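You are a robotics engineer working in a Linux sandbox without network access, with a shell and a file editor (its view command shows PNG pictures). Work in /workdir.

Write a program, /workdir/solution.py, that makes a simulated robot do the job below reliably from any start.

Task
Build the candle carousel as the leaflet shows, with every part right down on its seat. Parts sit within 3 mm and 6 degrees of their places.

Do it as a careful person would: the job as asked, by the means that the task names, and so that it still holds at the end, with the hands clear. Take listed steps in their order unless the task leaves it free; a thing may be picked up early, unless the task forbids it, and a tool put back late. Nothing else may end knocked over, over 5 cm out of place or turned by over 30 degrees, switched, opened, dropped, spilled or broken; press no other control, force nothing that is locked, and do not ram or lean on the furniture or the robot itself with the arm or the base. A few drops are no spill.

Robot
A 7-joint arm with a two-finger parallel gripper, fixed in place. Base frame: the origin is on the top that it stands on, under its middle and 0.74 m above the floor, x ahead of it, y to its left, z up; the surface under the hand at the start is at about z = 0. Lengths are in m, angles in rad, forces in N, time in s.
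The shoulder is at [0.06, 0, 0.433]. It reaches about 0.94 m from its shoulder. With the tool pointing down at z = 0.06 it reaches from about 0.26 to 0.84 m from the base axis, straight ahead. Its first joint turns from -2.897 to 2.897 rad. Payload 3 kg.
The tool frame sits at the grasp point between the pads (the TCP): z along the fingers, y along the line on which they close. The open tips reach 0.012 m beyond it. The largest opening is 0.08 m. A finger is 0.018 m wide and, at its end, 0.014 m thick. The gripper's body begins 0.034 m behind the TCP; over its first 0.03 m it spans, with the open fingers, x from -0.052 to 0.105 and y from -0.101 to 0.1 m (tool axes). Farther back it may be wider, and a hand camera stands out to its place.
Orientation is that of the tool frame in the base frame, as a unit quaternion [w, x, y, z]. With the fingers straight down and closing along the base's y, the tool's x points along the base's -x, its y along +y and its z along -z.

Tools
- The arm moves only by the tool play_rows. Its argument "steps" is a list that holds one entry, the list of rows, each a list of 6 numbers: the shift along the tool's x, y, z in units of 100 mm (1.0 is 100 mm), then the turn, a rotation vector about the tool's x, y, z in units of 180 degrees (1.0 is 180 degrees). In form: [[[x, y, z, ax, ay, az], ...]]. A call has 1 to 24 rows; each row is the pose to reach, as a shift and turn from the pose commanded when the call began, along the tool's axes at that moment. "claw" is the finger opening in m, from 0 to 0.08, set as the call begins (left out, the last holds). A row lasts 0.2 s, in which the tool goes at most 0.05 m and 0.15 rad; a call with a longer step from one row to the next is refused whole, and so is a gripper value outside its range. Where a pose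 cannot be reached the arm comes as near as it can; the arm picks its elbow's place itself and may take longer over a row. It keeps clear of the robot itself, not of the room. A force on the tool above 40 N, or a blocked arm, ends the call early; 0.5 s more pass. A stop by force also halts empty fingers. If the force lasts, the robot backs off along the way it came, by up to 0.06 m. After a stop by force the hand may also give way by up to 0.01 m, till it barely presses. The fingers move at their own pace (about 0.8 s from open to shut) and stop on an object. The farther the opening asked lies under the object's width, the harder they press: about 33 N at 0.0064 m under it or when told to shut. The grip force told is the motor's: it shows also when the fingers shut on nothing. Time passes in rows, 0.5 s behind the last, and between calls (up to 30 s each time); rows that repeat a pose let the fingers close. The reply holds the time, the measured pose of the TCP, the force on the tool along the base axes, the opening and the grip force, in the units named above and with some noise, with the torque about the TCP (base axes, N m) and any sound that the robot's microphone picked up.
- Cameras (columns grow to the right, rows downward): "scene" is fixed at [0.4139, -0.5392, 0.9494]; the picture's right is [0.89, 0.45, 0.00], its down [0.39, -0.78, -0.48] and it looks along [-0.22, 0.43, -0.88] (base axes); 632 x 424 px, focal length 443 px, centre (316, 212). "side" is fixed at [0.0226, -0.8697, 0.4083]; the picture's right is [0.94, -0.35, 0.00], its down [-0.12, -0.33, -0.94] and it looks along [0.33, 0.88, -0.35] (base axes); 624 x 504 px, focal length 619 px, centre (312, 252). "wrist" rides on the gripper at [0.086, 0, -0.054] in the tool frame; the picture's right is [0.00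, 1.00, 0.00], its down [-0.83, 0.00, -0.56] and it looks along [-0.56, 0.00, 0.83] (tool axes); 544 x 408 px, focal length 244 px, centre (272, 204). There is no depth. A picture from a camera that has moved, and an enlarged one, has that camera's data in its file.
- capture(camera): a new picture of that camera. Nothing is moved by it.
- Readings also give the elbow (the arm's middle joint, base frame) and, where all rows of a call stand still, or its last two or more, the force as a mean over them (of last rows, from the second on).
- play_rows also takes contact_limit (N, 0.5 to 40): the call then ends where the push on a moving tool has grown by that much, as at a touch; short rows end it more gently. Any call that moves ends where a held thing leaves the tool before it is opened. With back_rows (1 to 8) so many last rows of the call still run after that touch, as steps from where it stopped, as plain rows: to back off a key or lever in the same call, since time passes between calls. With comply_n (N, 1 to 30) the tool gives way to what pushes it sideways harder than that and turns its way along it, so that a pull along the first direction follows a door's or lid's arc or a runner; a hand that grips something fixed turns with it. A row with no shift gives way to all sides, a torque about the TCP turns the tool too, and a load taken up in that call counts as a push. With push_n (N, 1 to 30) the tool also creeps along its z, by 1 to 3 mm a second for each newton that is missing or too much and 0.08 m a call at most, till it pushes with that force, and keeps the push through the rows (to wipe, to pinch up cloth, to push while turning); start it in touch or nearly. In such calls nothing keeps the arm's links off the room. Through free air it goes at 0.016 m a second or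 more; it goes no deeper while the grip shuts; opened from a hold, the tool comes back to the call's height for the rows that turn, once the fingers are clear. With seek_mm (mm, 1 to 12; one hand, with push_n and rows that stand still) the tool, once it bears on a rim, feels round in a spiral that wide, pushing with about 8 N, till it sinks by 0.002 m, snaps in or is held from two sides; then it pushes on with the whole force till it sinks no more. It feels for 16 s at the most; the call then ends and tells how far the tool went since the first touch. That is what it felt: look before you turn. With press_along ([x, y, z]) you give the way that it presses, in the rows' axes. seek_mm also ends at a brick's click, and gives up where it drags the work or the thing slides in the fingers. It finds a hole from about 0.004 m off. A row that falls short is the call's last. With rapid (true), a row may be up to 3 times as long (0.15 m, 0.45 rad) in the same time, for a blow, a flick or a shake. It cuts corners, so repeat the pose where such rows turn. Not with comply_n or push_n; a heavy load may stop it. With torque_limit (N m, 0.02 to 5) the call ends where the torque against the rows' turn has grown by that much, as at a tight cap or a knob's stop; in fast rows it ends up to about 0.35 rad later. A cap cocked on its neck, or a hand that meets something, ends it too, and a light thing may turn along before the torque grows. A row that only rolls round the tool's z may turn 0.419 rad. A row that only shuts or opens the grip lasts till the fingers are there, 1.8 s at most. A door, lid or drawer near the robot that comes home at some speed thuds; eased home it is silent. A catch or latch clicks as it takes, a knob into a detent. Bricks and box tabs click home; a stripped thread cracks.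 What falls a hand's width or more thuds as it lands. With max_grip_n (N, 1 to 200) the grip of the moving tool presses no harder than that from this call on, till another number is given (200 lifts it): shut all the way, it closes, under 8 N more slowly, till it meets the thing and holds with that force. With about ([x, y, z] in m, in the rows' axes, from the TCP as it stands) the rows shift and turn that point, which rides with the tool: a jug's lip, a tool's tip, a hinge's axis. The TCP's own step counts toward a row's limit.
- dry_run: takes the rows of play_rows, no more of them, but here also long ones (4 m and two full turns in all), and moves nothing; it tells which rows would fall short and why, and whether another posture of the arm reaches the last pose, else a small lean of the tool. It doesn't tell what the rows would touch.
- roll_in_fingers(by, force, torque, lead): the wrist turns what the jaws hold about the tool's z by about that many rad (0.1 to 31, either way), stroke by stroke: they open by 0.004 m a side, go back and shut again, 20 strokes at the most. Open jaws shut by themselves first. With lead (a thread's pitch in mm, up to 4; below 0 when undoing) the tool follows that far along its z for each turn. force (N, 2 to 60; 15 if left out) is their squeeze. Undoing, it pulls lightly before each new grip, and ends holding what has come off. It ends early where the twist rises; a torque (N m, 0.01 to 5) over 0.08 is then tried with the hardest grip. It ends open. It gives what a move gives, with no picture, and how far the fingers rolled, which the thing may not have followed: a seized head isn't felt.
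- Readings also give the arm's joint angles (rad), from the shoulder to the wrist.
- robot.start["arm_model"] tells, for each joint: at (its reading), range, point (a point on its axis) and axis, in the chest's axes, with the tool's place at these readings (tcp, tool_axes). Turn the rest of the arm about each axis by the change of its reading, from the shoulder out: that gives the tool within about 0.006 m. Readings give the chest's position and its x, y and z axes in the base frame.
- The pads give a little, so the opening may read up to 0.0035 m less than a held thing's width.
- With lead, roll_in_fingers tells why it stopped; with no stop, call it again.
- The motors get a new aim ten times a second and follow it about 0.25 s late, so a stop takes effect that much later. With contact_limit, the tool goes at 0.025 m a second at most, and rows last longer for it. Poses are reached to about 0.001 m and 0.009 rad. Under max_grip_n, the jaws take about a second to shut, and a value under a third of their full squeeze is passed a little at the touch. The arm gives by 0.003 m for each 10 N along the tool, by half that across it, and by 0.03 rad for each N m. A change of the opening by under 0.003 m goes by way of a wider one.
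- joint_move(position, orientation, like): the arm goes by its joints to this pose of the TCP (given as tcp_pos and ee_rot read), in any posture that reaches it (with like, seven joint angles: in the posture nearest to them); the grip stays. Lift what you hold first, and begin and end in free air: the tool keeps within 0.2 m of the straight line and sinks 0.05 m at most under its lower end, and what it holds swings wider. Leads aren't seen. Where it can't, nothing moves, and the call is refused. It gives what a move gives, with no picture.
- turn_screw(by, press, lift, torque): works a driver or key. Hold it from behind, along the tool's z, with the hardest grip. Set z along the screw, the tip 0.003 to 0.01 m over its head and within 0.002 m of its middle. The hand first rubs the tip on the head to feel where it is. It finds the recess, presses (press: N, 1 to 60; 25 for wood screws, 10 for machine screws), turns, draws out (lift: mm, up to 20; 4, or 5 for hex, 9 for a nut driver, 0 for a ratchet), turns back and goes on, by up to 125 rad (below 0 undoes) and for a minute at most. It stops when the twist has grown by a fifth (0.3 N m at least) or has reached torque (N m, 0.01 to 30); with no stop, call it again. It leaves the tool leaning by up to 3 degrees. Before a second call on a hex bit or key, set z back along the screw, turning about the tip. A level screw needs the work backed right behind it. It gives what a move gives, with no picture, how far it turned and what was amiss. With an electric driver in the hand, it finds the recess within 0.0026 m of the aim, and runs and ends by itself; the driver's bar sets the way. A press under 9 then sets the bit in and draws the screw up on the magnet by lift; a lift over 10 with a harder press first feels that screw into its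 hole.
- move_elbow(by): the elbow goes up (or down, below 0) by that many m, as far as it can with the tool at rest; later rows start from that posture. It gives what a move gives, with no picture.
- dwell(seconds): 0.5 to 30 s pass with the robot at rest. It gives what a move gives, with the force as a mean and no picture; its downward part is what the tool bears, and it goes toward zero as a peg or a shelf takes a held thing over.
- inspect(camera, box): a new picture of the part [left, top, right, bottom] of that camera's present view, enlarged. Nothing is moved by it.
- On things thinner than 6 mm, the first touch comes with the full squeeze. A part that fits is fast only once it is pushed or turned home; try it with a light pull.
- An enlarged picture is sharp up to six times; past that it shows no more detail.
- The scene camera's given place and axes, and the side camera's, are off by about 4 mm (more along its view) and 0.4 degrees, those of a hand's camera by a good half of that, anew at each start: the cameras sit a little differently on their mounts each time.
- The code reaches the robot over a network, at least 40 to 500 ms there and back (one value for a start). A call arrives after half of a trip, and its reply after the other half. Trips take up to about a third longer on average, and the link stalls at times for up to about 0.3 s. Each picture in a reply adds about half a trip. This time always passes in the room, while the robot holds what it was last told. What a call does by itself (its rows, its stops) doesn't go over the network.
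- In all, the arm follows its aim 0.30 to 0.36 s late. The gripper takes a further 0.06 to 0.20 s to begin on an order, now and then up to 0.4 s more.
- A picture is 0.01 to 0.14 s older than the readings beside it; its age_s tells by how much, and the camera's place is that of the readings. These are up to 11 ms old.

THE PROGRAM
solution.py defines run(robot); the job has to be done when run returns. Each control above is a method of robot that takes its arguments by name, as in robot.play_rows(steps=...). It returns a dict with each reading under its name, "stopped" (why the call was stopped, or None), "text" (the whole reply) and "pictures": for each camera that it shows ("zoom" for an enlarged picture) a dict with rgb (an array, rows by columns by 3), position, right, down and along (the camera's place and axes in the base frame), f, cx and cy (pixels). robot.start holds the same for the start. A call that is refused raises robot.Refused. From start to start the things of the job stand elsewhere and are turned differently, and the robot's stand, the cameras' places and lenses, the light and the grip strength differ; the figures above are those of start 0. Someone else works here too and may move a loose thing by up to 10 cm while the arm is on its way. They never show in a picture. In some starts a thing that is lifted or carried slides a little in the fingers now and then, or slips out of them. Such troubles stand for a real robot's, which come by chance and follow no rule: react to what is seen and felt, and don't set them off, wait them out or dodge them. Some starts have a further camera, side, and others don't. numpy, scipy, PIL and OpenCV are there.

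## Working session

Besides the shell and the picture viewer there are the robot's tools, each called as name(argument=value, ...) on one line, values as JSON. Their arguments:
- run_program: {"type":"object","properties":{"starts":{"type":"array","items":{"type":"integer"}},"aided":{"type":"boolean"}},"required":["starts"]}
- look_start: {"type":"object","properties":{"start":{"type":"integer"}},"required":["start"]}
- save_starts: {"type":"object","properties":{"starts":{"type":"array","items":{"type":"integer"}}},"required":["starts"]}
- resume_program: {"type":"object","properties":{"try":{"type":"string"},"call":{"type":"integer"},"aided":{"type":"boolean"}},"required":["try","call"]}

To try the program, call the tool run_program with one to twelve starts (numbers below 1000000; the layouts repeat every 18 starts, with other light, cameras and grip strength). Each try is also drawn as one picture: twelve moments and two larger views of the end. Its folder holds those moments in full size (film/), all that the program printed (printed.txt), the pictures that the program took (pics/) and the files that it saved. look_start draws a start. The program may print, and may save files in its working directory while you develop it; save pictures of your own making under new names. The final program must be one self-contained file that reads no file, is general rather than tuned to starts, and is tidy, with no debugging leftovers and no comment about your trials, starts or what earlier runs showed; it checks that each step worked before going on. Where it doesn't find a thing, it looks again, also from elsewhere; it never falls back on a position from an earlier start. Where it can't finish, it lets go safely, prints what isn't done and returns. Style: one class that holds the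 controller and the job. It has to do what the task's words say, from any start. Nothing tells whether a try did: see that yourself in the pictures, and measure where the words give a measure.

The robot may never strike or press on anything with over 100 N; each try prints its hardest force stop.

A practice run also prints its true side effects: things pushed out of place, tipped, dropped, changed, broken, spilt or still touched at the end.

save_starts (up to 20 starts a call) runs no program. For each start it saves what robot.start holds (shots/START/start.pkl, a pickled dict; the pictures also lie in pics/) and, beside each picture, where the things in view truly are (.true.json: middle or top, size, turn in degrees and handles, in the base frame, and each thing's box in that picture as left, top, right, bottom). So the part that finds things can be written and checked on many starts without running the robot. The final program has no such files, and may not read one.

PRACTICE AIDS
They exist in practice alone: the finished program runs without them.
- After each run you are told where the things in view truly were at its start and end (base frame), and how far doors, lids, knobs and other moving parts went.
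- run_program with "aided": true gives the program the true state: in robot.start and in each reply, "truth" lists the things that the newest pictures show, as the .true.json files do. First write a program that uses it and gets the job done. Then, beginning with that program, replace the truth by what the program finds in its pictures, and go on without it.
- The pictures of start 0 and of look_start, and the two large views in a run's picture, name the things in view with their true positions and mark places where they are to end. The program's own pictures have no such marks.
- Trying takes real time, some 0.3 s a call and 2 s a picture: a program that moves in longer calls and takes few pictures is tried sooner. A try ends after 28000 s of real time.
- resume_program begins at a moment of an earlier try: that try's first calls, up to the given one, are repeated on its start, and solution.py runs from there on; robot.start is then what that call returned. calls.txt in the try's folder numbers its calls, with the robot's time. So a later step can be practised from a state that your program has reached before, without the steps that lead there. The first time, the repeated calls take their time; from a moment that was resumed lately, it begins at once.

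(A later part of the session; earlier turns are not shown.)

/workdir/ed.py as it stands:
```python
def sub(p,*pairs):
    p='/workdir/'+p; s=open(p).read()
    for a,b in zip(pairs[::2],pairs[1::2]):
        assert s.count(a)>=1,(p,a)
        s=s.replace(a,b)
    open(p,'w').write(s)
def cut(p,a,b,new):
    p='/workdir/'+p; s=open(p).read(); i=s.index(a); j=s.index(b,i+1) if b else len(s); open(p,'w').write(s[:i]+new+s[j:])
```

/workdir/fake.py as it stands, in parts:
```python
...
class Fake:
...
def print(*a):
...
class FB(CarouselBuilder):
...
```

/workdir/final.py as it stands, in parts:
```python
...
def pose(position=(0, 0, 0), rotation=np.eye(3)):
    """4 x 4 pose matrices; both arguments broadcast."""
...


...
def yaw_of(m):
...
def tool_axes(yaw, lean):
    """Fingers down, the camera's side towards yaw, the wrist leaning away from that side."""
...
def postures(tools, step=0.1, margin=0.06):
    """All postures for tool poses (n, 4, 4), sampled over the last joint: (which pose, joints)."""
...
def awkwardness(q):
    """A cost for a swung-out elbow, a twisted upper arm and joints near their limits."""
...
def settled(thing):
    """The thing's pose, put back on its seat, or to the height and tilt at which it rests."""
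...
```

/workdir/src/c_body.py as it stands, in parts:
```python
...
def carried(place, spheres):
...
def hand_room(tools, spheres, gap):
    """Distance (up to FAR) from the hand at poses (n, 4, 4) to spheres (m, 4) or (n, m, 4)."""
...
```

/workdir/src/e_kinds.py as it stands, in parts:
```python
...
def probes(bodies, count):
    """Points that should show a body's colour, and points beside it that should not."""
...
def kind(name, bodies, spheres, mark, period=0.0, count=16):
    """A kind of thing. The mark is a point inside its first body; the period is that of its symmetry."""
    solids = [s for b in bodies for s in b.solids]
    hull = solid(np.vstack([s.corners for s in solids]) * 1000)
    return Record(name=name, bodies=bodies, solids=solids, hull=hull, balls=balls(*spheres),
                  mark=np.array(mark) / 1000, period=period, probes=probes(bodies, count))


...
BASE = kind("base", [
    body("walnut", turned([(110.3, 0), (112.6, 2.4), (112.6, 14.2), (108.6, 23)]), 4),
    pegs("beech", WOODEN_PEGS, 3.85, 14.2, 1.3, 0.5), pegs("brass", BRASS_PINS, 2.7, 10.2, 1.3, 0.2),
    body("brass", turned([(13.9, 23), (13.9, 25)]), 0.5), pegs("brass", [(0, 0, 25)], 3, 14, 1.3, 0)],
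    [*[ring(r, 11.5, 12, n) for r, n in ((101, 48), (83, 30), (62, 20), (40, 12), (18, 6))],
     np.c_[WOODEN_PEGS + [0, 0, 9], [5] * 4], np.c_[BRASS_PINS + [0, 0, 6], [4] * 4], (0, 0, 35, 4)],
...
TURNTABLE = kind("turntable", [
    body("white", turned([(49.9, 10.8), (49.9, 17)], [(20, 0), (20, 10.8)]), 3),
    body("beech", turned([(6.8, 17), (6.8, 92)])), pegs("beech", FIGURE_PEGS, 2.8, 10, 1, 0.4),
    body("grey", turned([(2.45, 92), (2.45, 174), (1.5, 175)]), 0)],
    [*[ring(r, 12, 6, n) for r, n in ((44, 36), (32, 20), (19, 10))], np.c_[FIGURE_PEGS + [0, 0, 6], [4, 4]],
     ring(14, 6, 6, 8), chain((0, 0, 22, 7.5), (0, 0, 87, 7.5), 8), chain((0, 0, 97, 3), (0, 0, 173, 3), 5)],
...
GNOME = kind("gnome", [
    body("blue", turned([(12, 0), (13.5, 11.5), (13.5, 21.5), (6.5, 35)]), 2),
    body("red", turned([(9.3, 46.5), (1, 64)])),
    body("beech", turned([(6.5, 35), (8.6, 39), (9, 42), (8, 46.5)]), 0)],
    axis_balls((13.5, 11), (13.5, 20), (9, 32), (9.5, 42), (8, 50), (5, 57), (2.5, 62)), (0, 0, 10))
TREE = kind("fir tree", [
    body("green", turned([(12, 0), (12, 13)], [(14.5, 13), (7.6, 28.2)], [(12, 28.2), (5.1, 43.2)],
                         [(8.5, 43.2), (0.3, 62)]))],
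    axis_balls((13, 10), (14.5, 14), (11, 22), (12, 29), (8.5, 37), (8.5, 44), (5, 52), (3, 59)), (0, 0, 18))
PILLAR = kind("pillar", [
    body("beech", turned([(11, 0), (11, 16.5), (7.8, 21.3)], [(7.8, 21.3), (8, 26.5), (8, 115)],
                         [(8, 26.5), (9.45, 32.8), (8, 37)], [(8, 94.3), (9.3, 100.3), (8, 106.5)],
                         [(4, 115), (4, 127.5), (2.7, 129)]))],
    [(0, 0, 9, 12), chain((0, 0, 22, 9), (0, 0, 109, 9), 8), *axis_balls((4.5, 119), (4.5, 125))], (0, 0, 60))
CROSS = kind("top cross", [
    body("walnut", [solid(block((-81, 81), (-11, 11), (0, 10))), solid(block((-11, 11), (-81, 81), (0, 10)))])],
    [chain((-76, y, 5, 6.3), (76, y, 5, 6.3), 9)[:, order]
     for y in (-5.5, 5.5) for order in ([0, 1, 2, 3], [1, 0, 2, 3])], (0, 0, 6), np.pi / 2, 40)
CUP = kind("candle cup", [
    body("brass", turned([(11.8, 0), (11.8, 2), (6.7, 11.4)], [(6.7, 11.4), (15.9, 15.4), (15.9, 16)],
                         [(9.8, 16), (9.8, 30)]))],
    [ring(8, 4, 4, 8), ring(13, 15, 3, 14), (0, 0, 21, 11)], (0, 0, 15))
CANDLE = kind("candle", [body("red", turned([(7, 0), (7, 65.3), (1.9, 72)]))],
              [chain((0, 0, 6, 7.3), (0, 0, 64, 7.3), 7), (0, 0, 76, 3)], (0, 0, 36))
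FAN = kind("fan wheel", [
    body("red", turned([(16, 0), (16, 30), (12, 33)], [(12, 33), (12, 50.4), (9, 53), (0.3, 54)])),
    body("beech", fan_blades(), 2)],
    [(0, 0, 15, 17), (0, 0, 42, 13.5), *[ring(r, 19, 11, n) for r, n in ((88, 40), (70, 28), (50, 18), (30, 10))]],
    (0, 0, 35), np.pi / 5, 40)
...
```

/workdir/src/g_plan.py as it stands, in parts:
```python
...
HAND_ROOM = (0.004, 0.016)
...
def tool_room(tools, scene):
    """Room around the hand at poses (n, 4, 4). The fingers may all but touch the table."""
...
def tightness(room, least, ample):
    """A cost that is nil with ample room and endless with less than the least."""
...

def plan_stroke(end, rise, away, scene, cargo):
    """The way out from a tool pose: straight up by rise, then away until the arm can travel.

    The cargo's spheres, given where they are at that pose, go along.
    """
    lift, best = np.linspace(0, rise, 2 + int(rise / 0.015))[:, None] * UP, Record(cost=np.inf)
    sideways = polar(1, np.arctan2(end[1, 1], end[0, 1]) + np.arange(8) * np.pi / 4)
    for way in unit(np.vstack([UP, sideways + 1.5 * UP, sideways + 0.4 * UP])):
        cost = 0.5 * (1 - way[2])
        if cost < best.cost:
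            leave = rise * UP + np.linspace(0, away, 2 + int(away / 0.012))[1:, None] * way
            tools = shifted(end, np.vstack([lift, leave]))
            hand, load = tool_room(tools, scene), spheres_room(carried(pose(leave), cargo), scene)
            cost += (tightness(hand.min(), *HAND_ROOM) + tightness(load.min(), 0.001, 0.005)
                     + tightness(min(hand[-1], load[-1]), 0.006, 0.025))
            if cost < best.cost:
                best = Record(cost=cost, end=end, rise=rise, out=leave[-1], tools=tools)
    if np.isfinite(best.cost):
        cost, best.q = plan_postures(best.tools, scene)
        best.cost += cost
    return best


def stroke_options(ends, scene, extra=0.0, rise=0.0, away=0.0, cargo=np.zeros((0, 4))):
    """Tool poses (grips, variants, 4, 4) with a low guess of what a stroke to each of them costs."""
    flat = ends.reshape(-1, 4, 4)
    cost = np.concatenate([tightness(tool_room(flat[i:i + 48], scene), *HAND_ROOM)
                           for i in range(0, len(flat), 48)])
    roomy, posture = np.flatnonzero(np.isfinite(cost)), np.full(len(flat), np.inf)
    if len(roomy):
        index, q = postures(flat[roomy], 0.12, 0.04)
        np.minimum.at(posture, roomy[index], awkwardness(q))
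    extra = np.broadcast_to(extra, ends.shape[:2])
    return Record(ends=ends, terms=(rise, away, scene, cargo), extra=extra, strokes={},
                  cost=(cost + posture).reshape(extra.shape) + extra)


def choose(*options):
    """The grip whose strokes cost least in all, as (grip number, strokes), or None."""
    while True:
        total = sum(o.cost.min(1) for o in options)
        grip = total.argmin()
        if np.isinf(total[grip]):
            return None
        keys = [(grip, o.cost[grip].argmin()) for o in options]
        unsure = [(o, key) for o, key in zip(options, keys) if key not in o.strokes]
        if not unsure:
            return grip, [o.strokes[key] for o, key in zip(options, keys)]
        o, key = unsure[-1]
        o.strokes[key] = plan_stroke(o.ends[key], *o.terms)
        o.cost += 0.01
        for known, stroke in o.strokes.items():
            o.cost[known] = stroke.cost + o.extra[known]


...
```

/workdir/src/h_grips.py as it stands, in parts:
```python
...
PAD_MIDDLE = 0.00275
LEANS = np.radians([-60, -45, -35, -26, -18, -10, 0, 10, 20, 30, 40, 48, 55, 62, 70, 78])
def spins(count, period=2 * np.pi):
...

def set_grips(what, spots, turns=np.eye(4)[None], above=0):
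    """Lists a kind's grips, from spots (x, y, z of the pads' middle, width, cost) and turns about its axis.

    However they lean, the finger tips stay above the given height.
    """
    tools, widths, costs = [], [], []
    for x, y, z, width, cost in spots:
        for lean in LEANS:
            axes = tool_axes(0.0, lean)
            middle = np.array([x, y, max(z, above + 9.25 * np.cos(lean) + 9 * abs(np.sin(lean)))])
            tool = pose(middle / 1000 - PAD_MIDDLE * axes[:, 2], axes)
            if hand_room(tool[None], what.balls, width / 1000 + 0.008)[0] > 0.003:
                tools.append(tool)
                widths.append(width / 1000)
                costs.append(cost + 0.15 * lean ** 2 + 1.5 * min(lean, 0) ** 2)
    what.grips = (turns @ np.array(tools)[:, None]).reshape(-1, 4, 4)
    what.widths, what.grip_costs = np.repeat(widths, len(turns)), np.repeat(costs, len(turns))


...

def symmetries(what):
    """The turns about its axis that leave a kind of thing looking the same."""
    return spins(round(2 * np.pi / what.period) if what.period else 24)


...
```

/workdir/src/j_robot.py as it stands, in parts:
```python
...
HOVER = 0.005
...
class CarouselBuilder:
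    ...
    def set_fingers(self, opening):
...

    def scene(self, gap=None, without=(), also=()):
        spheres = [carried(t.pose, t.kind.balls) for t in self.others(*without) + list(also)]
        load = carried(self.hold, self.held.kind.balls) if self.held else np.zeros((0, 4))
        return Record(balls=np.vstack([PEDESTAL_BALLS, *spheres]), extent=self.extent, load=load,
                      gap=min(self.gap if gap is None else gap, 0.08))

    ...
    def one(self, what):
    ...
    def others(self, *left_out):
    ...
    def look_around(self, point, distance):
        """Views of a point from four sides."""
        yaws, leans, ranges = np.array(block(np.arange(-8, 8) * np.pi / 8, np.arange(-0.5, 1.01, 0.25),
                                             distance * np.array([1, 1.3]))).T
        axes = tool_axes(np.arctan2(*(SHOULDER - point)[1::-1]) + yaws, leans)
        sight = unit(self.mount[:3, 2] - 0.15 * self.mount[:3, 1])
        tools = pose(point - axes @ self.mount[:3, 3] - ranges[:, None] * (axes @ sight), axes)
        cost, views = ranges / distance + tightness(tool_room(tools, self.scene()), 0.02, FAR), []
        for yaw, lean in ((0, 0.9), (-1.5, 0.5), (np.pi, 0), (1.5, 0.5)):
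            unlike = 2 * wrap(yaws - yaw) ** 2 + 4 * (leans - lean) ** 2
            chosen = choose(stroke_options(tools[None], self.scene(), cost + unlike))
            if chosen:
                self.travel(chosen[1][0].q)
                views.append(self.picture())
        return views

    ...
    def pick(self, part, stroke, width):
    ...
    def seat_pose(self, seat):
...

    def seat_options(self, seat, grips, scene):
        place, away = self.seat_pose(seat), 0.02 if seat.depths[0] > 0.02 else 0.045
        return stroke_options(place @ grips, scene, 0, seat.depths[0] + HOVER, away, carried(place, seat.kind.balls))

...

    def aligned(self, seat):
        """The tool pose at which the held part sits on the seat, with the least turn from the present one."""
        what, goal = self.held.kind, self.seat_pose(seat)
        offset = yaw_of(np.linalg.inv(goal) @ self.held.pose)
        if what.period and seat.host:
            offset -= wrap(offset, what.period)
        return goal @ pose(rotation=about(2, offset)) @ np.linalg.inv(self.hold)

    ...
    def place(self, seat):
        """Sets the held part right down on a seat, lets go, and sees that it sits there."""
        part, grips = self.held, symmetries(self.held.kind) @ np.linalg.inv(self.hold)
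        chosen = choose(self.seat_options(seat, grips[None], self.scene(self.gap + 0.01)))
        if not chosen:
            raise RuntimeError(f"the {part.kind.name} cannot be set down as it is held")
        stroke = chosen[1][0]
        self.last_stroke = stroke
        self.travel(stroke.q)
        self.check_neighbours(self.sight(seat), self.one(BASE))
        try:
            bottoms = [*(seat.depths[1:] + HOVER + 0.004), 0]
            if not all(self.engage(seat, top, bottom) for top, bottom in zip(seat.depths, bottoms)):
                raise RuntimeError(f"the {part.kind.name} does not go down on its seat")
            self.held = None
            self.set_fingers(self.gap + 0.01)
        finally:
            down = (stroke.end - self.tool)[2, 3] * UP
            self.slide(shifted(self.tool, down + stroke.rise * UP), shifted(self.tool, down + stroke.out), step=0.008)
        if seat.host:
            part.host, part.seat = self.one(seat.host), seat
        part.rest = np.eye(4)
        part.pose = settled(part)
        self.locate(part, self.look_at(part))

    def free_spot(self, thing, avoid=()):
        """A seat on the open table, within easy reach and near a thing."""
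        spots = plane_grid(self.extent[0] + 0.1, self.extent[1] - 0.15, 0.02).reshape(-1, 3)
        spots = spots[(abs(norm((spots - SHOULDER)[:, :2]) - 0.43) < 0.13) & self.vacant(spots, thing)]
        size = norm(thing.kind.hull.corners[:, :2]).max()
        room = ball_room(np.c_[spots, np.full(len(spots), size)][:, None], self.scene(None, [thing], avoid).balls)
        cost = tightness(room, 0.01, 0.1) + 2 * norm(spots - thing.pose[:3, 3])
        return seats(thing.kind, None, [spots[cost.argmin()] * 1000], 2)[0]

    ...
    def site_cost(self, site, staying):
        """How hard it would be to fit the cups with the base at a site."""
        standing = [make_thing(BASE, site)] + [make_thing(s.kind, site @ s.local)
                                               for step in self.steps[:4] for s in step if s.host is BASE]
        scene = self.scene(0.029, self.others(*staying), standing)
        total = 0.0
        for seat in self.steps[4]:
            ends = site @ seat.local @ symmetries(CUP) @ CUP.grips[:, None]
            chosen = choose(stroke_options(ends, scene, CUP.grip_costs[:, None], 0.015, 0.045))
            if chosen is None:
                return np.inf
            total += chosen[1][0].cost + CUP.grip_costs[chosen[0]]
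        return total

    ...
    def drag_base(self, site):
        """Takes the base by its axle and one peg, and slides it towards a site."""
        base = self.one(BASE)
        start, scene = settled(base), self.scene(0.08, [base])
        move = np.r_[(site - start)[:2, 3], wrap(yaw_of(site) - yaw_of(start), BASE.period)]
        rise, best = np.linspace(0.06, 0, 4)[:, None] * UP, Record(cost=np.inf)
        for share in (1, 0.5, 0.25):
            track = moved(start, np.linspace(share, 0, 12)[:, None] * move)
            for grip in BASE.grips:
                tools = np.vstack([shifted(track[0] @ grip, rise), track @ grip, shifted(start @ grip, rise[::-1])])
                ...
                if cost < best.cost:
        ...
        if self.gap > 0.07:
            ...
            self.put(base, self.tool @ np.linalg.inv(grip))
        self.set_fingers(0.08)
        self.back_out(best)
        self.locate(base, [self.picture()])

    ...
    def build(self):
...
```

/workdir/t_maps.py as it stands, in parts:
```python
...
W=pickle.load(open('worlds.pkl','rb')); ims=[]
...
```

View /workdir/start0/pics/000_scene.png

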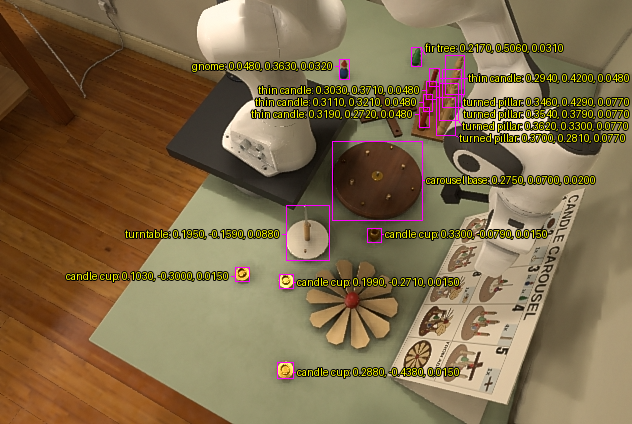

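```bash
cd /workdir && cat > t.py <<'EOF'
from ed import *
cut('src/g_plan.py','def stroke_options','def choose','''def stroke_options(ends, scene, gaps, extra=0.0, rise=0.0, away=0.0, cargo=np.zeros((0, 4))):
    """Tool poses (grips, variants, 4, 4) with a low guess of what a stroke to each of them costs."""
    gaps, cost = np.broadcast_to(np.minimum(gaps, 0.08), len(ends)), np.zeros(ends.shape[:2])
    scenes = [Record(**{**vars(scene), "gap": gap}) for gap in gaps]
    for gap in np.unique(gaps):
        alike = np.flatnonzero(gaps == gap)
        for some in np.array_split(alike, 1 + cost[alike].size // 100 % len(alike)):
            rooms = tool_room(ends[some].reshape(-1, 4, 4), scenes[some[0]])
            cost[some] = tightness(rooms, *HAND_ROOM).reshape(len(some), -1)
    roomy = np.isfinite(cost)
    if roomy.any():
        index, q = postures(ends[roomy], 0.12, 0.04)
        posture = np.full(roomy.sum(), np.inf)
        np.minimum.at(posture, index, awkwardness(q))
        cost[roomy] += posture
    extra = np.broadcast_to(extra, cost.shape)
    return Record(ends=ends, scenes=scenes, terms=(rise, away, cargo), extra=extra, strokes={}, cost=cost + extra)


''')
sub('src/g_plan.py','plan_stroke(o.ends[key], *o.terms)','plan_stroke(o.ends[key], o.scenes[grip], *o.terms)',
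 'def plan_stroke(end, rise, away, scene, cargo)','def plan_stroke(end, scene, rise, away, cargo)',
 '1 + cost[alike].size // 100 % len(alike)','min(1 + cost[alike].size // 60, len(alike))')
sub('src/j_robot.py','stroke_options(tools[None], self.scene(), cost + unlike)','stroke_options(tools[None], self.scene(), self.gap, cost + unlike)',
 '''    def scene(self, gap=None, without=(), also=()):''','''    def scene(self, without=(), also=()):''',
 '''extent=self.extent, load=load,
                      gap=min(self.gap if gap is None else gap, 0.08))''','''extent=self.extent, load=load, gap=self.gap)''',
 'self.scene(None, [thing], avoid)','self.scene([thing], avoid)',
 'self.scene(0.029, self.others(*staying), standing)','self.scene(self.others(*staying), standing)',
 'stroke_options(ends, scene, CUP.grip_costs','stroke_options(ends, scene, 0.029, CUP.grip_costs',
 '''        start, scene = settled(base), self.scene(0.08, [base])''','''        self.set_fingers(0.08)
        start, scene = settled(base), self.scene([base])''',
 'chosen = choose(self.seat_options(seat, grips[None], self.scene(self.gap + 0.01)))','chosen = choose(self.seat_options(seat, grips[None], self.scene(), self.gap))')
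cut('src/j_robot.py','    def seat_options','    def aligned','''    def seat_options(self, seat, grips, scene, widths):
        place, away = self.seat_pose(seat), 0.02 if seat.depths[0] > 0.02 else 0.045
        return stroke_options(place @ grips, scene, widths + 0.01, 0, seat.depths[0] + HOVER, away,
                              carried(place, seat.kind.balls))

    def fetch(self, part, seat):
        """Picks a part up with a grip that suits the seat too; tells whether there is such a grip."""
        what, scene = part.kind, self.scene([part])
        grips = symmetries(what) @ what.grips[:, None]
        lift = 0.008 + (part.seat.depths[0] if part.seat else 0.01)
        taking = stroke_options(part.pose @ grips, scene, what.widths + 0.014, what.grip_costs[:, None],
                                lift, 0.04, carried(part.pose, what.balls))
        chosen = choose(taking, self.seat_options(seat, grips, scene, what.widths))
        if chosen:
            self.pick(part, chosen[1][0], what.widths[chosen[0]])
        return bool(chosen)

''')
cut('src/h_grips.py','def set_grips','def symmetries','''def add_grips(what, spots, turns=np.eye(4)[None], above=0):
    """Gives a kind grips, from spots (x, y, z of the pads' middle, width, cost) and turns about its axis.

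    However they lean, the finger tips stay above the given height.
    """
    for x, y, z, width, cost in spots:
        for lean in LEANS:
            axes = tool_axes(0.0, lean)
            middle = np.array([x, y, max(z, above + 9.25 * np.cos(lean) + 9 * abs(np.sin(lean)))])
            tool = pose(middle / 1000 - PAD_MIDDLE * axes[:, 2], axes)
            if hand_room(turns[:1] @ tool, what.balls, width / 1000 + 0.008)[0] > 0.003:
                what.grips = np.concatenate([what.grips, turns @ tool])
                what.widths = np.r_[what.widths, [width / 1000] * len(turns)]
                what.grip_costs = np.r_[what.grip_costs, [cost + 0.15 * lean ** 2 + 1.5 * min(lean, 0) ** 2] * len(turns)]


add_grips(BASE, [(0, side * 34.5, 0, 75, 0) for side in (1, -1)], spins(8)[1::2], above=27)
add_grips(TURNTABLE, [(0, 0, 140, 5, 0), (0, 0, 158, 5, 0.5)], spins(12, np.pi))
add_grips(GNOME, [(0, 0, 19, 27, 0), (0, 0, 24, 27, 0.4), (0, 0, 43, 18.6, 1.2)])
add_grips(TREE, [(0, 0, 16, 29, 0.2), (0, 0, 30, 24, 0), (0, 0, 44, 17, 1.2)])
add_grips(PILLAR, [(0, 0, 80, 16, 0), (0, 0, 101, 18.6, 0.4)])
add_grips(CROSS, [(x, 0, 0, 22, (abs(x) - 36) / 30) for x in (-36, -50, -64, 64)], above=2)
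add_grips(CROSS, [(0, 0, 0, 49, 3)], spins(8)[1:2], above=2)
add_grips(CUP, [(0, 0, 0, 20, 0)], above=18)
add_grips(CANDLE, [(0, 0, 52, 14, 0.3), (0, 0, 40, 14, 0), (0, 0, 31, 14, 0.1)])
add_grips(FAN, [(0, 0, 0, 24, 0)], spins(2, np.pi / 5), above=35)


''')
sub('src/e_kinds.py','''period=period, probes=probes(bodies, count))''','''period=period, probes=probes(bodies, count),
                  grips=np.zeros((0, 4, 4)), widths=[], grip_costs=[])''')
EOF
python t.py && ./mk.sh && (OMP_NUM_THREADS=1 python fake.py 0 1 2 3 4 5 6 7 8 > f0.txt 2>&1 & OMP_NUM_THREADS=1 python fake.py 9 10 11 12 13 14 15 16 17 > f1.txt 2>&1; wait) ; cut -c1-900 f0.txt f1.txt
```

```text
0 [ site [0.3564 0.0885 0.    ] 0.8255497904109648 1.5138994914372208 3 ] bas:0.7 tur:0.1 >0.0/48 gno:0.0 >0.3/62 tre:0.0 >0.1/62 pil:0.1 >0.0/40 pil:0.1 >0.0/40 pil:0.1 >0.7/40 pil:0.0 >0.0/40 cro:0.1 >0.0/30 cup:0.1 >0.1/-26 cup:0.0 >0.0/40 cup:0.0 >0.4/40 cup:0.1 >0.6/48 can:0.1 >0.1/-18 can:0.0 >0.0/40 can:0.1 >0.3/40 can:0.0 >0.2/70 whe:0.0 >0.1/20 calls 390 t 9
1 [ site [ 0.3507 -0.0758  0.    ] 0.5303217913253535 1.7988255929227335 4 ] cup:0.0 >0.0/0 bas:1.0 tur:0.0 >0.0/40 gno:0.0 >0.1/62 tre:0.1 >0.3/62 pil:0.0 >0.0/40 pil:0.0 >0.1/70 pil:0.0 >0.0/40 pil:0.0 >0.0/40 cro:3.8 >0.0/10 [ Trying again: the top cross had to be gripped anew. ] cro:0.1 >0.0/20 cup:0.0 >0.1/-18 cup:0.0 >0.2/48 cup:0.0 >0.7/-18 cup:0.0 >0.0/40 can:0.0 >0.0/40 can:0.0 >0.2/55 can:0.0 >0.6/30 can:0.0 >0.0/40 whe:0.0 >0.1/30 calls 434 t 12
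2 [ site [0.3457 0.0871 0.    ] 0.8312224714406704 1.6655259745042974 3 ] bas:0.8 tur:0.1 >0.0/48 gno:0.0 >1.3/-35 tre:0.0 >0.1/62 pil:0.1 >0.0/40 pil:0.1 >0.3/78 pil:0.1 >0.0/40 pil:0.0 >0.0/40 cro:0.1 >0.0/30 cup:0.1 >0.0/40 cup:0.0 >0.6/-18 cup:0.0 >1.4/40 cup:0.0 >0.1/-18 can:0.2 >0.0/55 can:0.1 >0.5/40 can:0.3 >0.2/70 can:0.0 >0.0/40 whe:0.0 >0.1/30 calls 392 t 10
3 [ site [0.4192 0.1292 0.    ] 1.380652659680707 2.2077470263097343 6 ] tre:0.0 >0.0/0 cup:0.2 >0.0/-0 bas:1.1 tur:0.1 >0.0/48 gno:0.0 >0.3/62 tre:0.0 >1.6/20 pil:0.1 >0.0/40 pil:0.1 >0.0/40 pil:0.1 >0.1/40 pil:0.0 >0.0/40 cro:0.1 >0.0/10 cup:0.0 >0.1/-18 cup:0.0 >0.0/48 cup:0.0 >0.3/48 cup:0.0 >0.1/48 can:0.1 >0.1/-18 can:0.3 >0.0/55 can:0.1 >0.2/55 can:0.0 >0.1/40 whe:0.0 >0.1/20 calls 436 t 14
4 [ site [0.3421 0.1135 0.    ] 0.9178980022180517 2.0267711627586262 5 ] bas:0.4 tur:0.1 >0.0/55 gno:0.0 >0.2/62 tre:0.1 >0.1/62 pil:0.0 >0.0/40 pil:0.0 >0.0/40 pil:0.0 >0.7/40 pil:0.0 >0.0/40 cro:0.0 >0.0/20 cup:0.0 >0.2/-26 cup:0.0 >0.2/40 cup:0.1 >0.6/-18 cup:0.0 >0.9/40 can:0.1 >0.2/40 can:0.0 >0.0/40 can:0.0 >0.7/40 can:0.0 >0.2/70 whe:0.0 >0.1/30 calls 396 t 12
Traceback (most recent call last):
  File "/workdir/fake.py", line 50, in <module>
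    try: b.build()
         ~~~~~~~^^
  File "src/j_robot.py", line 533, in build
    self.persist(self.fill, seat)
    ~~~~~~~~~~~~^^^^^^^^^^^^^^^^^
  File "src/j_robot.py", line 526, in persist
    raise RuntimeError("too many mishaps in a row")
RuntimeError: too many mishaps in a row
5 [ site [0.4092 0.0556 0.    ] 1.1933664930881833 1.6591501491036107 3 ] cup:0.0 >0.0/-0 bas:0.8 tur:0.1 >0.0/48 gno:0.0 >0.1/62 tre:0.0 >0.2/62 pil:0.1 >0.0/40 pil:0.1 >0.1/48 pil:0.1 >0.0/40 pil:0.0 >0.0/40 [ Trying again: the fingers cannot get at the top cross. ] [ Trying again: the fingers cannot get at the top cross. ] [ Trying again: the fingers cannot get at the top cross. ] [ Trying again: the fingers cannot get at the top cross. ] [ Trying again: the fingers cannot get at the top cross. ] [ Trying again: the fingers cannot get at the top cross. ] [ Trying again: the fingers cannot get at the top cross. ] calls 196 t 7
6 [ site [0.35   0.0963 0.    ] 0.8562134239673096 1.976521676757978 4 ] cup:0.0 >0.0/-0 bas:0.8 tur:0.3 >0.0/55 gno:0.2 >0.3/62 tre:0.1 >0.1/62 pil:0.1 >0.0/40 pil:0.1 >0.0/40 pil:0.1 >0.7/40 pil:0.0 >0.0/40 cro:0.1 >0.0/20 cup:0.0 >0.2/-18 cup:0.0 >0.0/40 cup:0.0 >0.3/-26 cup:0.0 >0.7/48 can:0.1 >0.1/-18 can:0.1 >0.0/55 can:0.1 >0.3/40 can:0.0 >0.2/70 whe:0.0 >0.1/30 calls 414 t 11
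7 [ site [0.355  0.0692 0.    ] 0.765868651711102 1.3522139787585545 2 ] bas:0.6 tur:0.3 >0.0/48 gno:0.0 >2.5/20 tre:0.0 >1.6/20 pil:0.1 >0.0/40 pil:0.1 >0.8/40 pil:0.1 >0.0/40 pil:0.0 >0.0/40 cro:0.0 >0.0/20 cup:0.1 >0.0/40 cup:0.0 >0.3/40 cup:0.0 >0.9/40 cup:0.0 >0.2/-18 can:0.5 >0.0/55 can:0.1 >0.0/55 can:0.3 >0.2/70 can:0.0 >0.0/40 whe:0.0 >0.1/30 calls 388 t 9
8 [ site [0.3178 0.1785 0.    ] 1.140949563158724 3.5027761814748573 11 ] cup:0.0 >0.0/-0 bas:0.3 tur:0.3 >0.0/62 gno:0.0 >0.6/-35 tre:0.0 >1.6/20 pil:0.0 >0.0/40 pil:0.1 >0.0/40 pil:0.1 >0.7/40 pil:0.1 >0.0/40 cro:0.0 >0.0/20 cup:0.2 >0.5/40 cup:0.0 >0.2/40 cup:0.5 >1.7/-10 cup:0.1 >0.4/55 can:0.0 >0.0/40 can:0.0 >0.0/40 can:0.0 >0.9/30 can:0.1 >0.2/70 whe:0.0 >0.1/20 calls 408 t 12
9 [ site [ 0.3514 -0.0615  0.    ] 0.5773485455396233 1.7367196624942816 4 ] cup:0.0 >0.0/-0 bas:0.4 tur:0.1 >0.0/30 gno:3.9 >2.1/20 tre:0.1 >1.1/55 pil:0.1 >0.0/40 pil:0.1 >0.1/70 pil:0.0 >0.0/40 pil:0.0 >0.0/40 cro:0.0 >0.0/20 cup:0.0 >0.1/-18 cup:0.0 >0.2/48 cup:0.0 >0.7/-18 cup:0.0 >0.1/48 can:0.1 >0.1/48 can:0.0 >0.3/55 can:0.0 >0.5/30 can:0.0 >0.0/40 whe:0.0 >0.1/30 calls 419 t 11
10 [ site [0.3192 0.1806 0.    ] 1.1439775194505228 2.958043799920553 8 ] bas:0.1 tur:0.0 >0.0/48 gno:0.0 >1.2/20 tre:0.1 >0.7/62 pil:0.1 >0.0/40 pil:0.1 >0.7/40 pil:0.1 >0.0/40 pil:0.0 >0.0/40 cro:0.0 >0.0/20 cup:0.0 >0.1/-26 cup:1.0 >1.7/-10 cup:0.0 >0.8/40 cup:0.0 >0.4/40 can:0.4 >0.0/40 can:0.1 >0.9/30 can:0.2 >0.2/70 can:0.0 >0.0/40 whe:0.0 >0.1/20 calls 387 t 12
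11 [ site [ 0.3357 -0.0136  0.    ] 0.7359242890918521 3.2877527103064383 10 ] cup:0.0 >0.0/-0 cup:0.1 >0.0/10 bas:0.5 tur:0.0 >0.0/40 gno:0.1 >0.3/62 tre:0.0 >0.1/62 pil:0.1 >0.6/62 pil:0.1 >0.0/40 pil:0.1 >0.0/40 pil:0.0 >0.0/40 cro:0.0 >0.0/20 cup:0.1 >1.6/-18 cup:0.3 >1.2/-18 cup:0.0 >0.1/-18 cup:0.0 >0.1/-18 can:0.0 >0.9/40 can:0.0 >0.5/30 can:0.0 >0.0/30 can:0.0 >0.0/30 whe:0.0 >0.1/30 calls 432 t 12
12 [ site [0.3364 0.0828 0.    ] 0.8263959337177176 3.539248605294861 11 ] cup:0.0 >0.0/-0 bas:0.6 tur:0.1 >0.0/48 gno:0.1 >1.0/62 tre:0.0 >1.6/20 pil:0.0 >0.0/40 pil:0.1 >0.4/78 pil:0.1 >0.0/40 pil:0.0 >0.0/40 cro:0.3 >0.0/30 cup:0.0 >0.0/40 cup:0.0 >0.9/-18 cup:0.0 >2.7/-10 cup:0.0 >1.4/-10 can:0.1 >0.0/55 can:0.0 >0.7/40 can:0.3 >0.2/70 can:0.0 >0.0/30 whe:0.0 >0.1/30 calls 408 t 12
13 [ site [0.2407 0.2992 0.    ] 1.5629618406651493 1.1189158611361143 2 ] bas:0.0 tur:0.1 >0.0/62 gno:0.0 >1.3/20 tre:0.0 >1.6/20 pil:0.1 >0.0/40 pil:0.1 >0.0/40 pil:0.1 >0.2/70 pil:0.0 >0.0/40 cro:0.0 >0.0/10 cup:0.0 >0.0/48 cup:0.1 >0.1/-18(L6) cup:3.5 >2.5/55 cup:0.1 >1.7/55 can:0.0 >0.0/55 can:0.0 >0.0/40 can:1.0 >0.1/78 can:0.1 >0.1/70 whe:0.0 >0.1/20 calls 383 t 8
14 [ site [0.3357 0.0828 0.    ] 0.8271113393156166 3.372182287641446 10 ] bas:0.6 tur:0.1 >0.0/48 gno:0.0 >0.2/62 tre:0.1 >1.6/20 pil:0.0 >0.0/40 pil:0.1 >0.0/40 pil:0.2 >0.4/78 pil:0.0 >0.0/40 cro:0.1 >0.0/20 cup:0.0 >1.4/-10 cup:0.0 >0.0/40 cup:0.0 >1.3/40 cup:0.0 >2.8/-10 can:0.0 >0.0/30 can:0.0 >0.0/40 can:0.0 >0.7/40 can:0.1 >0.2/70 whe:0.0 >0.1/30 calls 388 t 10
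15 [ site [0.3964 0.1206 0.    ] 1.3797341809145065 2.4612322268580424 6 ] cup:0.0 >0.0/-0 bas:1.0 tur:0.3 >0.0/55 gno:0.0 >1.2/20 tre:0.1 >0.2/62 pil:0.2 >0.0/40 pil:0.1 >0.1/48 pil:0.1 >0.0/40 pil:0.0 >0.0/40 cro:0.1 >0.0/10 cup:0.0 >0.3/-18 cup:0.0 >0.5/40 cup:0.0 >0.1/48 cup:0.0 >0.4/-18 can:1.1 >0.2/-18 can:0.3 >0.3/55 can:0.1 >0.1/40 can:0.0 >0.1/-18 whe:0.0 >0.1/10 calls 409 t 11
16 [ site [0.2964 0.2321 0.    ] 1.3115803081039252 4.186045367227839 13 ] bas:0.2 tur:0.1 >0.0/62 gno:0.0 >1.2/20 tre:0.0 >0.6/62 pil:0.1 >0.0/40 pil:0.3 >0.1/78 pil:0.1 >0.0/40 pil:0.0 >0.0/40 cro:0.0 >0.0/10 cup:0.4 >1.2/-10 cup:1.1 >1.8/-18 cup:0.1 >0.5/55 cup:0.0 >0.4/40 can:1.1 >0.1/-18 can:0.3 >1.2/30 can:0.2 >0.1/70 can:0.0 >0.1/40 whe:0.0 >0.1/20 calls 387 t 11
17 [ site [0.2564 0.3942 0.    ] 1.6440086144499355 0.7136306332429144 1 ] bas:0.0 tur:0.3 >0.0/48 gno:1.4 >0.1/62 tre:0.2 >0.3/62 pil:0.1 >0.0/40 pil:0.1 >0.2/40 pil:0.1 >0.0/40 pil:0.0 >0.0/40 cro:0.0 >0.0/10 cup:0.0 >0.0/40 cup:2.9 >1.3/-10 cup:0.0 >0.2/48 cup:0.0 >0.0/40 can:0.3 >0.0/55 can:0.1 >0.1/40 can:0.1 >0.2/40 can:0.1 >0.0/40 whe:0.0 >0.1/20 calls 388 t 7
```

```bash
cd /workdir && cat t_maps.py; cat t_cross.py; ls shots/5 shots/5/pics; cat vw.py
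```

```text
from dev import *
W=pickle.load(open('worlds.pkl','rb')); ims=[]
col={'base':(120,60,30),'rack':(230,140,40),'turntable':(200,200,200),'fan wheel':(240,210,160),'top cross':(0,0,0),'gnome':(0,0,255),'fir tree':(0,150,0),'candle cup':(220,200,0),'leaflet':(150,150,220),'pillar':(255,255,200),'candle':(255,0,0)}
def P2(p): return (int((0.75-p[1])*330),int((0.72-p[0])*330))
for i in range(18):
    im=np.full((270,440,3),255,np.uint8)
    for s in PEDESTAL_BALLS: cv2.circle(im,P2(s),int(s[3]*330),(90,90,90),-1)
    ths=list(W[i]['things']); rk=dict(ths)['rack']; ths+=[(s.kind.name,rk@s.local) for s in seats(PILLAR, RACK, RACK_PEGS, 12) + seats(CANDLE, RACK, RACK_SOCKETS, 10)]
    for k,T in ths:
        for s in carried(T,KINDS[k].balls): cv2.circle(im,P2(s),max(1,int(round(s[3]*330))),col[k],-1)
    a=W[i]['area']; cv2.rectangle(im,P2(a[0]),P2(a[1]),(0,160,0)); cv2.putText(im,str(i),(5,30),0,0.8,(0,0,0),2); ims.append(im)
grid(ims,4,'v/a.png')
from fake import *
for i in (1,5,9):
    r=Fake(i); b=FB(r); r.b=b; b.w=W[i]; b.i=i; b.take_stock()
    for what in (CROSS,GNOME):
        part=b.one(what); grips=symmetries(what)@what.grips[:,None]
        o=stroke_options(part.pose@grips,0.018,0.04,b.scene(0.036,[part]),what.grip_costs[:,None])
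        tr=tool_room((part.pose@grips).reshape(-1,4,4),o.scene)
        builtins.print(i,what.name,part.pose[:2,3],np.degrees(yaw_of(part.pose)),'toolok',(tr>0.004).sum(),'ik ok',np.isfinite(o.cost).sum(),sorted([(round(apart(t.pose,part.pose),3),t.kind.name) for t in b.others(part)])[:2])
        for g in range(len(grips)):
            c=[plan_stroke(o.ends[g,k],0.018,0.04,o.scene).cost for k in np.flatnonzero(np.isfinite(o.cost[g]))]
            if c and min(c)<99: builtins.print('  (%.0f,%.0f)/%.0f:%.1f'%(what.grips[g,0,3]*1e3,what.grips[g,2,3]*1e3,np.degrees(np.arcsin(what.grips[g,2,0])),min(c)),end='')
        builtins.print()
shots/5:
pics
start.pkl

shots/5/pics:
000_scene.json
000_scene.png
000_scene.true.json
000_side.json
000_side.png
000_side.true.json
000_wrist.json
000_wrist.png
000_wrist.true.json
import pickle,numpy as np,cv2
def P(run,n): return list(pickle.load(open(f'runs/{run}/{n}.pkl','rb'))['pictures'].values())[0]
def grid(ims,cols,out,size=None):
    if size: ims=[cv2.resize(i,size,interpolation=cv2.INTER_AREA) for i in ims]
    H=max(i.shape[0] for i in ims);W=max(i.shape[1] for i in ims)
    rows=(len(ims)+cols-1)//cols
    o=np.zeros((rows*H,cols*W,3),np.uint8)
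    for k,i in enumerate(ims): o[k//cols*H:k//cols*H+i.shape[0],k%cols*W:k%cols*W+i.shape[1]]=i
    cv2.imwrite(out,o[...,::-1])
def proj(pic,X):
    d=np.asarray(X)-pic['position']; z=d@pic['along']
    return np.stack([pic['cx']+pic['f']*(d@pic['right'])/z,pic['cy']+pic['f']*(d@pic['down'])/z],-1)
def ortho(pic,z=0,x0=-0.3,x1=0.9,y0=-0.8,y1=1.1,s=0.004,g=0.1):
    X,Y=np.meshgrid(np.arange(x1,x0,-s),np.arange(y1,y0,-s),indexing='ij')
    W=np.stack([X,Y,X*0+z],-1)
    uv=proj(pic,W).astype(np.float32)-0.5
    uv[(W-pic['position'])@pic['along']<0]=-5
    im=cv2.remap(pic['rgb'],uv[...,0],uv[...,1],cv2.INTER_LINEAR)
    o=im.copy()
    for x in np.arange(np.ceil(x0/g)*g,x1,g):
        r=int(round((x1-x)/s)); cv2.line(o,(0,r),(9999,r),(255,255,0),1); cv2.putText(im,f'{x:.2f}',(0,r),0,0.35,(255,255,255))
    for y in np.arange(np.ceil(y0/g)*g,y1,g):
        r=int(round((y1-y)/s)); cv2.line(o,(r,0),(r,9999),(255,255,0),1); cv2.putText(im,f'{y:.2f}'.replace('0.','.'),(r,10),0,0.3,(255,255,255))
    return cv2.addWeighted(im,0.8,o,0.2,0)
def S(i): return pickle.load(open(f'shots/{i}/start.pkl','rb'))
def back(pic,uv,z):
    uv=np.asarray(uv,float)
    d=pic['along']+(uv[...,:1]-pic['cx'])/pic['f']*pic['right']+(uv[...,1:]-pic['cy'])/pic['f']*pic['down']
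    return pic['position']+d*((z-pic['position'][2])/d[...,2:])
def elev(pic,P0,w,z0,z1,s,g=0.005):
    P0=np.array(P0,float); d=P0-pic['position']; e=np.array([d[1],-d[0],0]); e/=np.linalg.norm(e)
    A,Z=np.meshgrid(np.arange(-w,w,s),np.arange(z1,z0,-s))
    W=P0+A[...,None]*e+Z[...,None]*[0,0,1]
    uv=proj(pic,W).astype(np.float32)-0.5
    im=cv2.remap(pic['rgb'],uv[...,0],uv[...,1],cv2.INTER_CUBIC); o=im.copy()
    for z in np.arange(np.ceil(z0/g)*g,z1,g):
        r=int(round((z1-z)/s)); cv2.line(o,(0,r),(9999,r),(255,255,255),1); cv2.putText(im,f'{z*1000:.0f}',(0,r+4),0,0.4,(255,255,255))
    for a in np.arange(np.ceil(-w/g)*g,w,g):
        r=int(round((a+w)/s)); cv2.line(o,(r,0),(r,9999),(255,255,255),1); cv2.putText(im,f'{a*1000:.0f}',(r-6,10),0,0.35,(255,255,255))
    return cv2.addWeighted(im,0.75,o,0.25,0)
```

```bash
cd /workdir && python t_maps.py && cat > t_cross.py <<'EOF'
from fake import *
for i in (5,):
    r=Fake(i); b=FB(r); r.b=b; b.w=W[i]; b.i=i
    try: b.build()
    except Exception: pass
    builtins.print()
    what=CROSS; part=b.one(what); grips=symmetries(what)@what.grips[:,None]; sc=b.scene([part])
    o=stroke_options(part.pose@grips,sc,what.widths+0.014,what.grip_costs[:,None],0.018,0.04,carried(part.pose,what.balls))
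    builtins.print(part.pose[:3,3],np.degrees(yaw_of(part.pose)))
    for g in range(len(grips)):
        tr=tool_room(o.ends[g],o.scenes[g])
        builtins.print('(%.0f,%.0f)/%.0f w%.0f'%(what.grips[g,0,3]*1e3,what.grips[g,2,3]*1e3,np.degrees(np.arcsin(what.grips[g,2,0])),what.widths[g]*1e3),(tr*1e3).round(0),o.cost[g].round(1),[plan_stroke(o.ends[g,k],o.scenes[g],*o.terms).cost for k in np.flatnonzero(np.isfinite(o.cost[g]))])
EOF
python t_cross.py | tail -n +2
```

```text
[0.2158 0.2349 0.    ] 42.398876839680916
(-35,17)/-26 w22 [  1. -20.   7. -20.] [inf inf 4.5 inf] [inf]
(-35,16)/-18 w22 [ -3. -20.  -4. -20.] [inf inf inf inf] []
(-36,15)/-10 w22 [ -8. -17. -11. -20.] [inf inf inf inf] []
(-36,14)/0 w22 [-18. -10.  -2. -20.] [inf inf inf inf] []
(-36,15)/10 w22 [-20.  -7.  -7. -20.] [inf inf inf inf] []
(-37,16)/20 w22 [-20.  -7.  -7. -20.] [inf inf inf inf] []
(-37,17)/30 w22 [-20.  -7.  -7. -20.] [inf inf inf inf] []
(-38,17)/40 w22 [-20.  -7.  -7. -18.] [inf inf inf inf] []
(-38,17)/48 w22 [-20.  -7. -11. -10.] [inf inf inf inf] []
(-38,16)/55 w22 [-20.  -7. -11.  -3.] [inf inf inf inf] []
(-49,16)/-18 w22 [-13. -15.   0. -20.] [inf inf inf inf] []
(-50,15)/-10 w22 [-18. -12.  -5. -20.] [inf inf inf inf] []
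(-50,14)/0 w22 [-20.  -7.  -7. -20.] [inf inf inf inf] []
(-50,15)/10 w22 [-20.  -7.  -7. -20.] [inf inf inf inf] []
(-51,16)/20 w22 [-20.  -7.  -7. -20.] [inf inf inf inf] []
(-51,17)/30 w22 [-20.  -7.  -7. -18.] [inf inf inf inf] []
(-52,17)/40 w22 [-20.  -7.  -7.  -8.] [inf inf inf inf] []
(-52,17)/48 w22 [-20.  -9.  -7.  -2.] [inf inf inf inf] []
(-52,16)/55 w22 [-20.  -9. -13.  -2.] [inf inf inf inf] []
(-52,16)/62 w22 [-20. -11. -13. -11.] [inf inf inf inf] []
(-53,15)/70 w22 [-29. -20. -20. -20.] [inf inf inf inf] []
(-53,13)/78 w22 [-29. -29. -29. -29.] [inf inf inf inf] []
(-63,16)/-18 w22 [-18. -11.  -7. -20.] [inf inf inf inf] []
(-64,15)/-10 w22 [-20.  -7.  -7. -20.] [inf inf inf inf] []
(-64,14)/0 w22 [-20.  -7.  -7. -20.] [inf inf inf inf] []
(-64,15)/10 w22 [-20.  -7.  -7. -20.] [inf inf inf inf] []
(-65,16)/20 w22 [-20.  -7.  -7. -17.] [inf inf inf inf] []
(-65,17)/30 w22 [-20.  -5.  -7.  -7.] [inf inf inf inf] []
(-66,17)/40 w22 [-20.  -9.  -8.  -1.] [inf inf inf inf] []
(-66,17)/48 w22 [-20.  -9. -13.   7.] [inf inf inf 3.4] [inf]
(-66,16)/55 w22 [-20.  -9. -13.  -2.] [inf inf inf inf] []
(-66,16)/62 w22 [-20. -12. -13. -11.] [inf inf inf inf] []
(-67,15)/70 w22 [-30. -20. -20. -20.] [inf inf inf inf] []
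(-67,13)/78 w22 [-30. -29. -29. -29.] [inf inf inf inf] []
(66,16)/-60 w22 [-55. -55. -55. -55.] [inf inf inf inf] []
(66,17)/-45 w22 [-27. -27. -27. -27.] [inf inf inf inf] []
(66,17)/-35 w22 [ -9.  -7. -20. -12.] [inf inf inf inf] []
(65,17)/-26 w22 [ -7. -11. -20. -12.] [inf inf inf inf] []
(65,16)/-18 w22 [ -7. -18. -20.  -7.] [inf inf inf inf] []
(64,15)/-10 w22 [ -7. -20. -20.  -7.] [inf inf inf inf] []
(64,14)/0 w22 [ -7. -20. -20.  -7.] [inf inf inf inf] []
(64,15)/10 w22 [ -7. -20. -20.  -7.] [inf inf inf inf] []
(63,16)/20 w22 [ -7. -20. -17. -13.] [inf inf inf inf] []
(63,17)/30 w22 [ -2. -20. -10. -20.] [inf inf inf inf] []
(62,17)/40 w22 [ -0. -20.  -2. -20.] [inf inf inf inf] []
(2,16)/-60 w49 [-55. -55. -55. -55.] [inf inf inf inf] []
(1,17)/-45 w49 [-27. -27. -27. -27.] [inf inf inf inf] []
(1,17)/-35 w49 [ -7. -20. -20. -13.] [inf inf inf inf] []
(1,17)/-26 w49 [ -7. -14. -20.  -7.] [inf inf inf inf] []
(1,16)/-18 w49 [ -7.  -4. -20.  -7.] [inf inf inf inf] []
(0,15)/-10 w49 [ -7.  -5. -20.  -7.] [inf inf inf inf] []
(-0,14)/0 w49 [-16.  -5. -16.  -7.] [inf inf inf inf] []
(-0,15)/10 w49 [-20.  -5.  -7.  -3.] [inf inf inf inf] []
(-1,16)/20 w49 [-20.  -1.  -7. -12.] [inf inf inf inf] []
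(-1,17)/30 w49 [-20.  -6.  -7. -20.] [inf inf inf inf] []
(-1,17)/40 w49 [-20.  -7.  -7. -20.] [inf inf inf inf] []
(-1,17)/48 w49 [-20.  -7.  -7. -20.] [inf inf inf inf] []
(-2,16)/55 w49 [-20. -11.  -7. -20.] [inf inf inf inf] []
```

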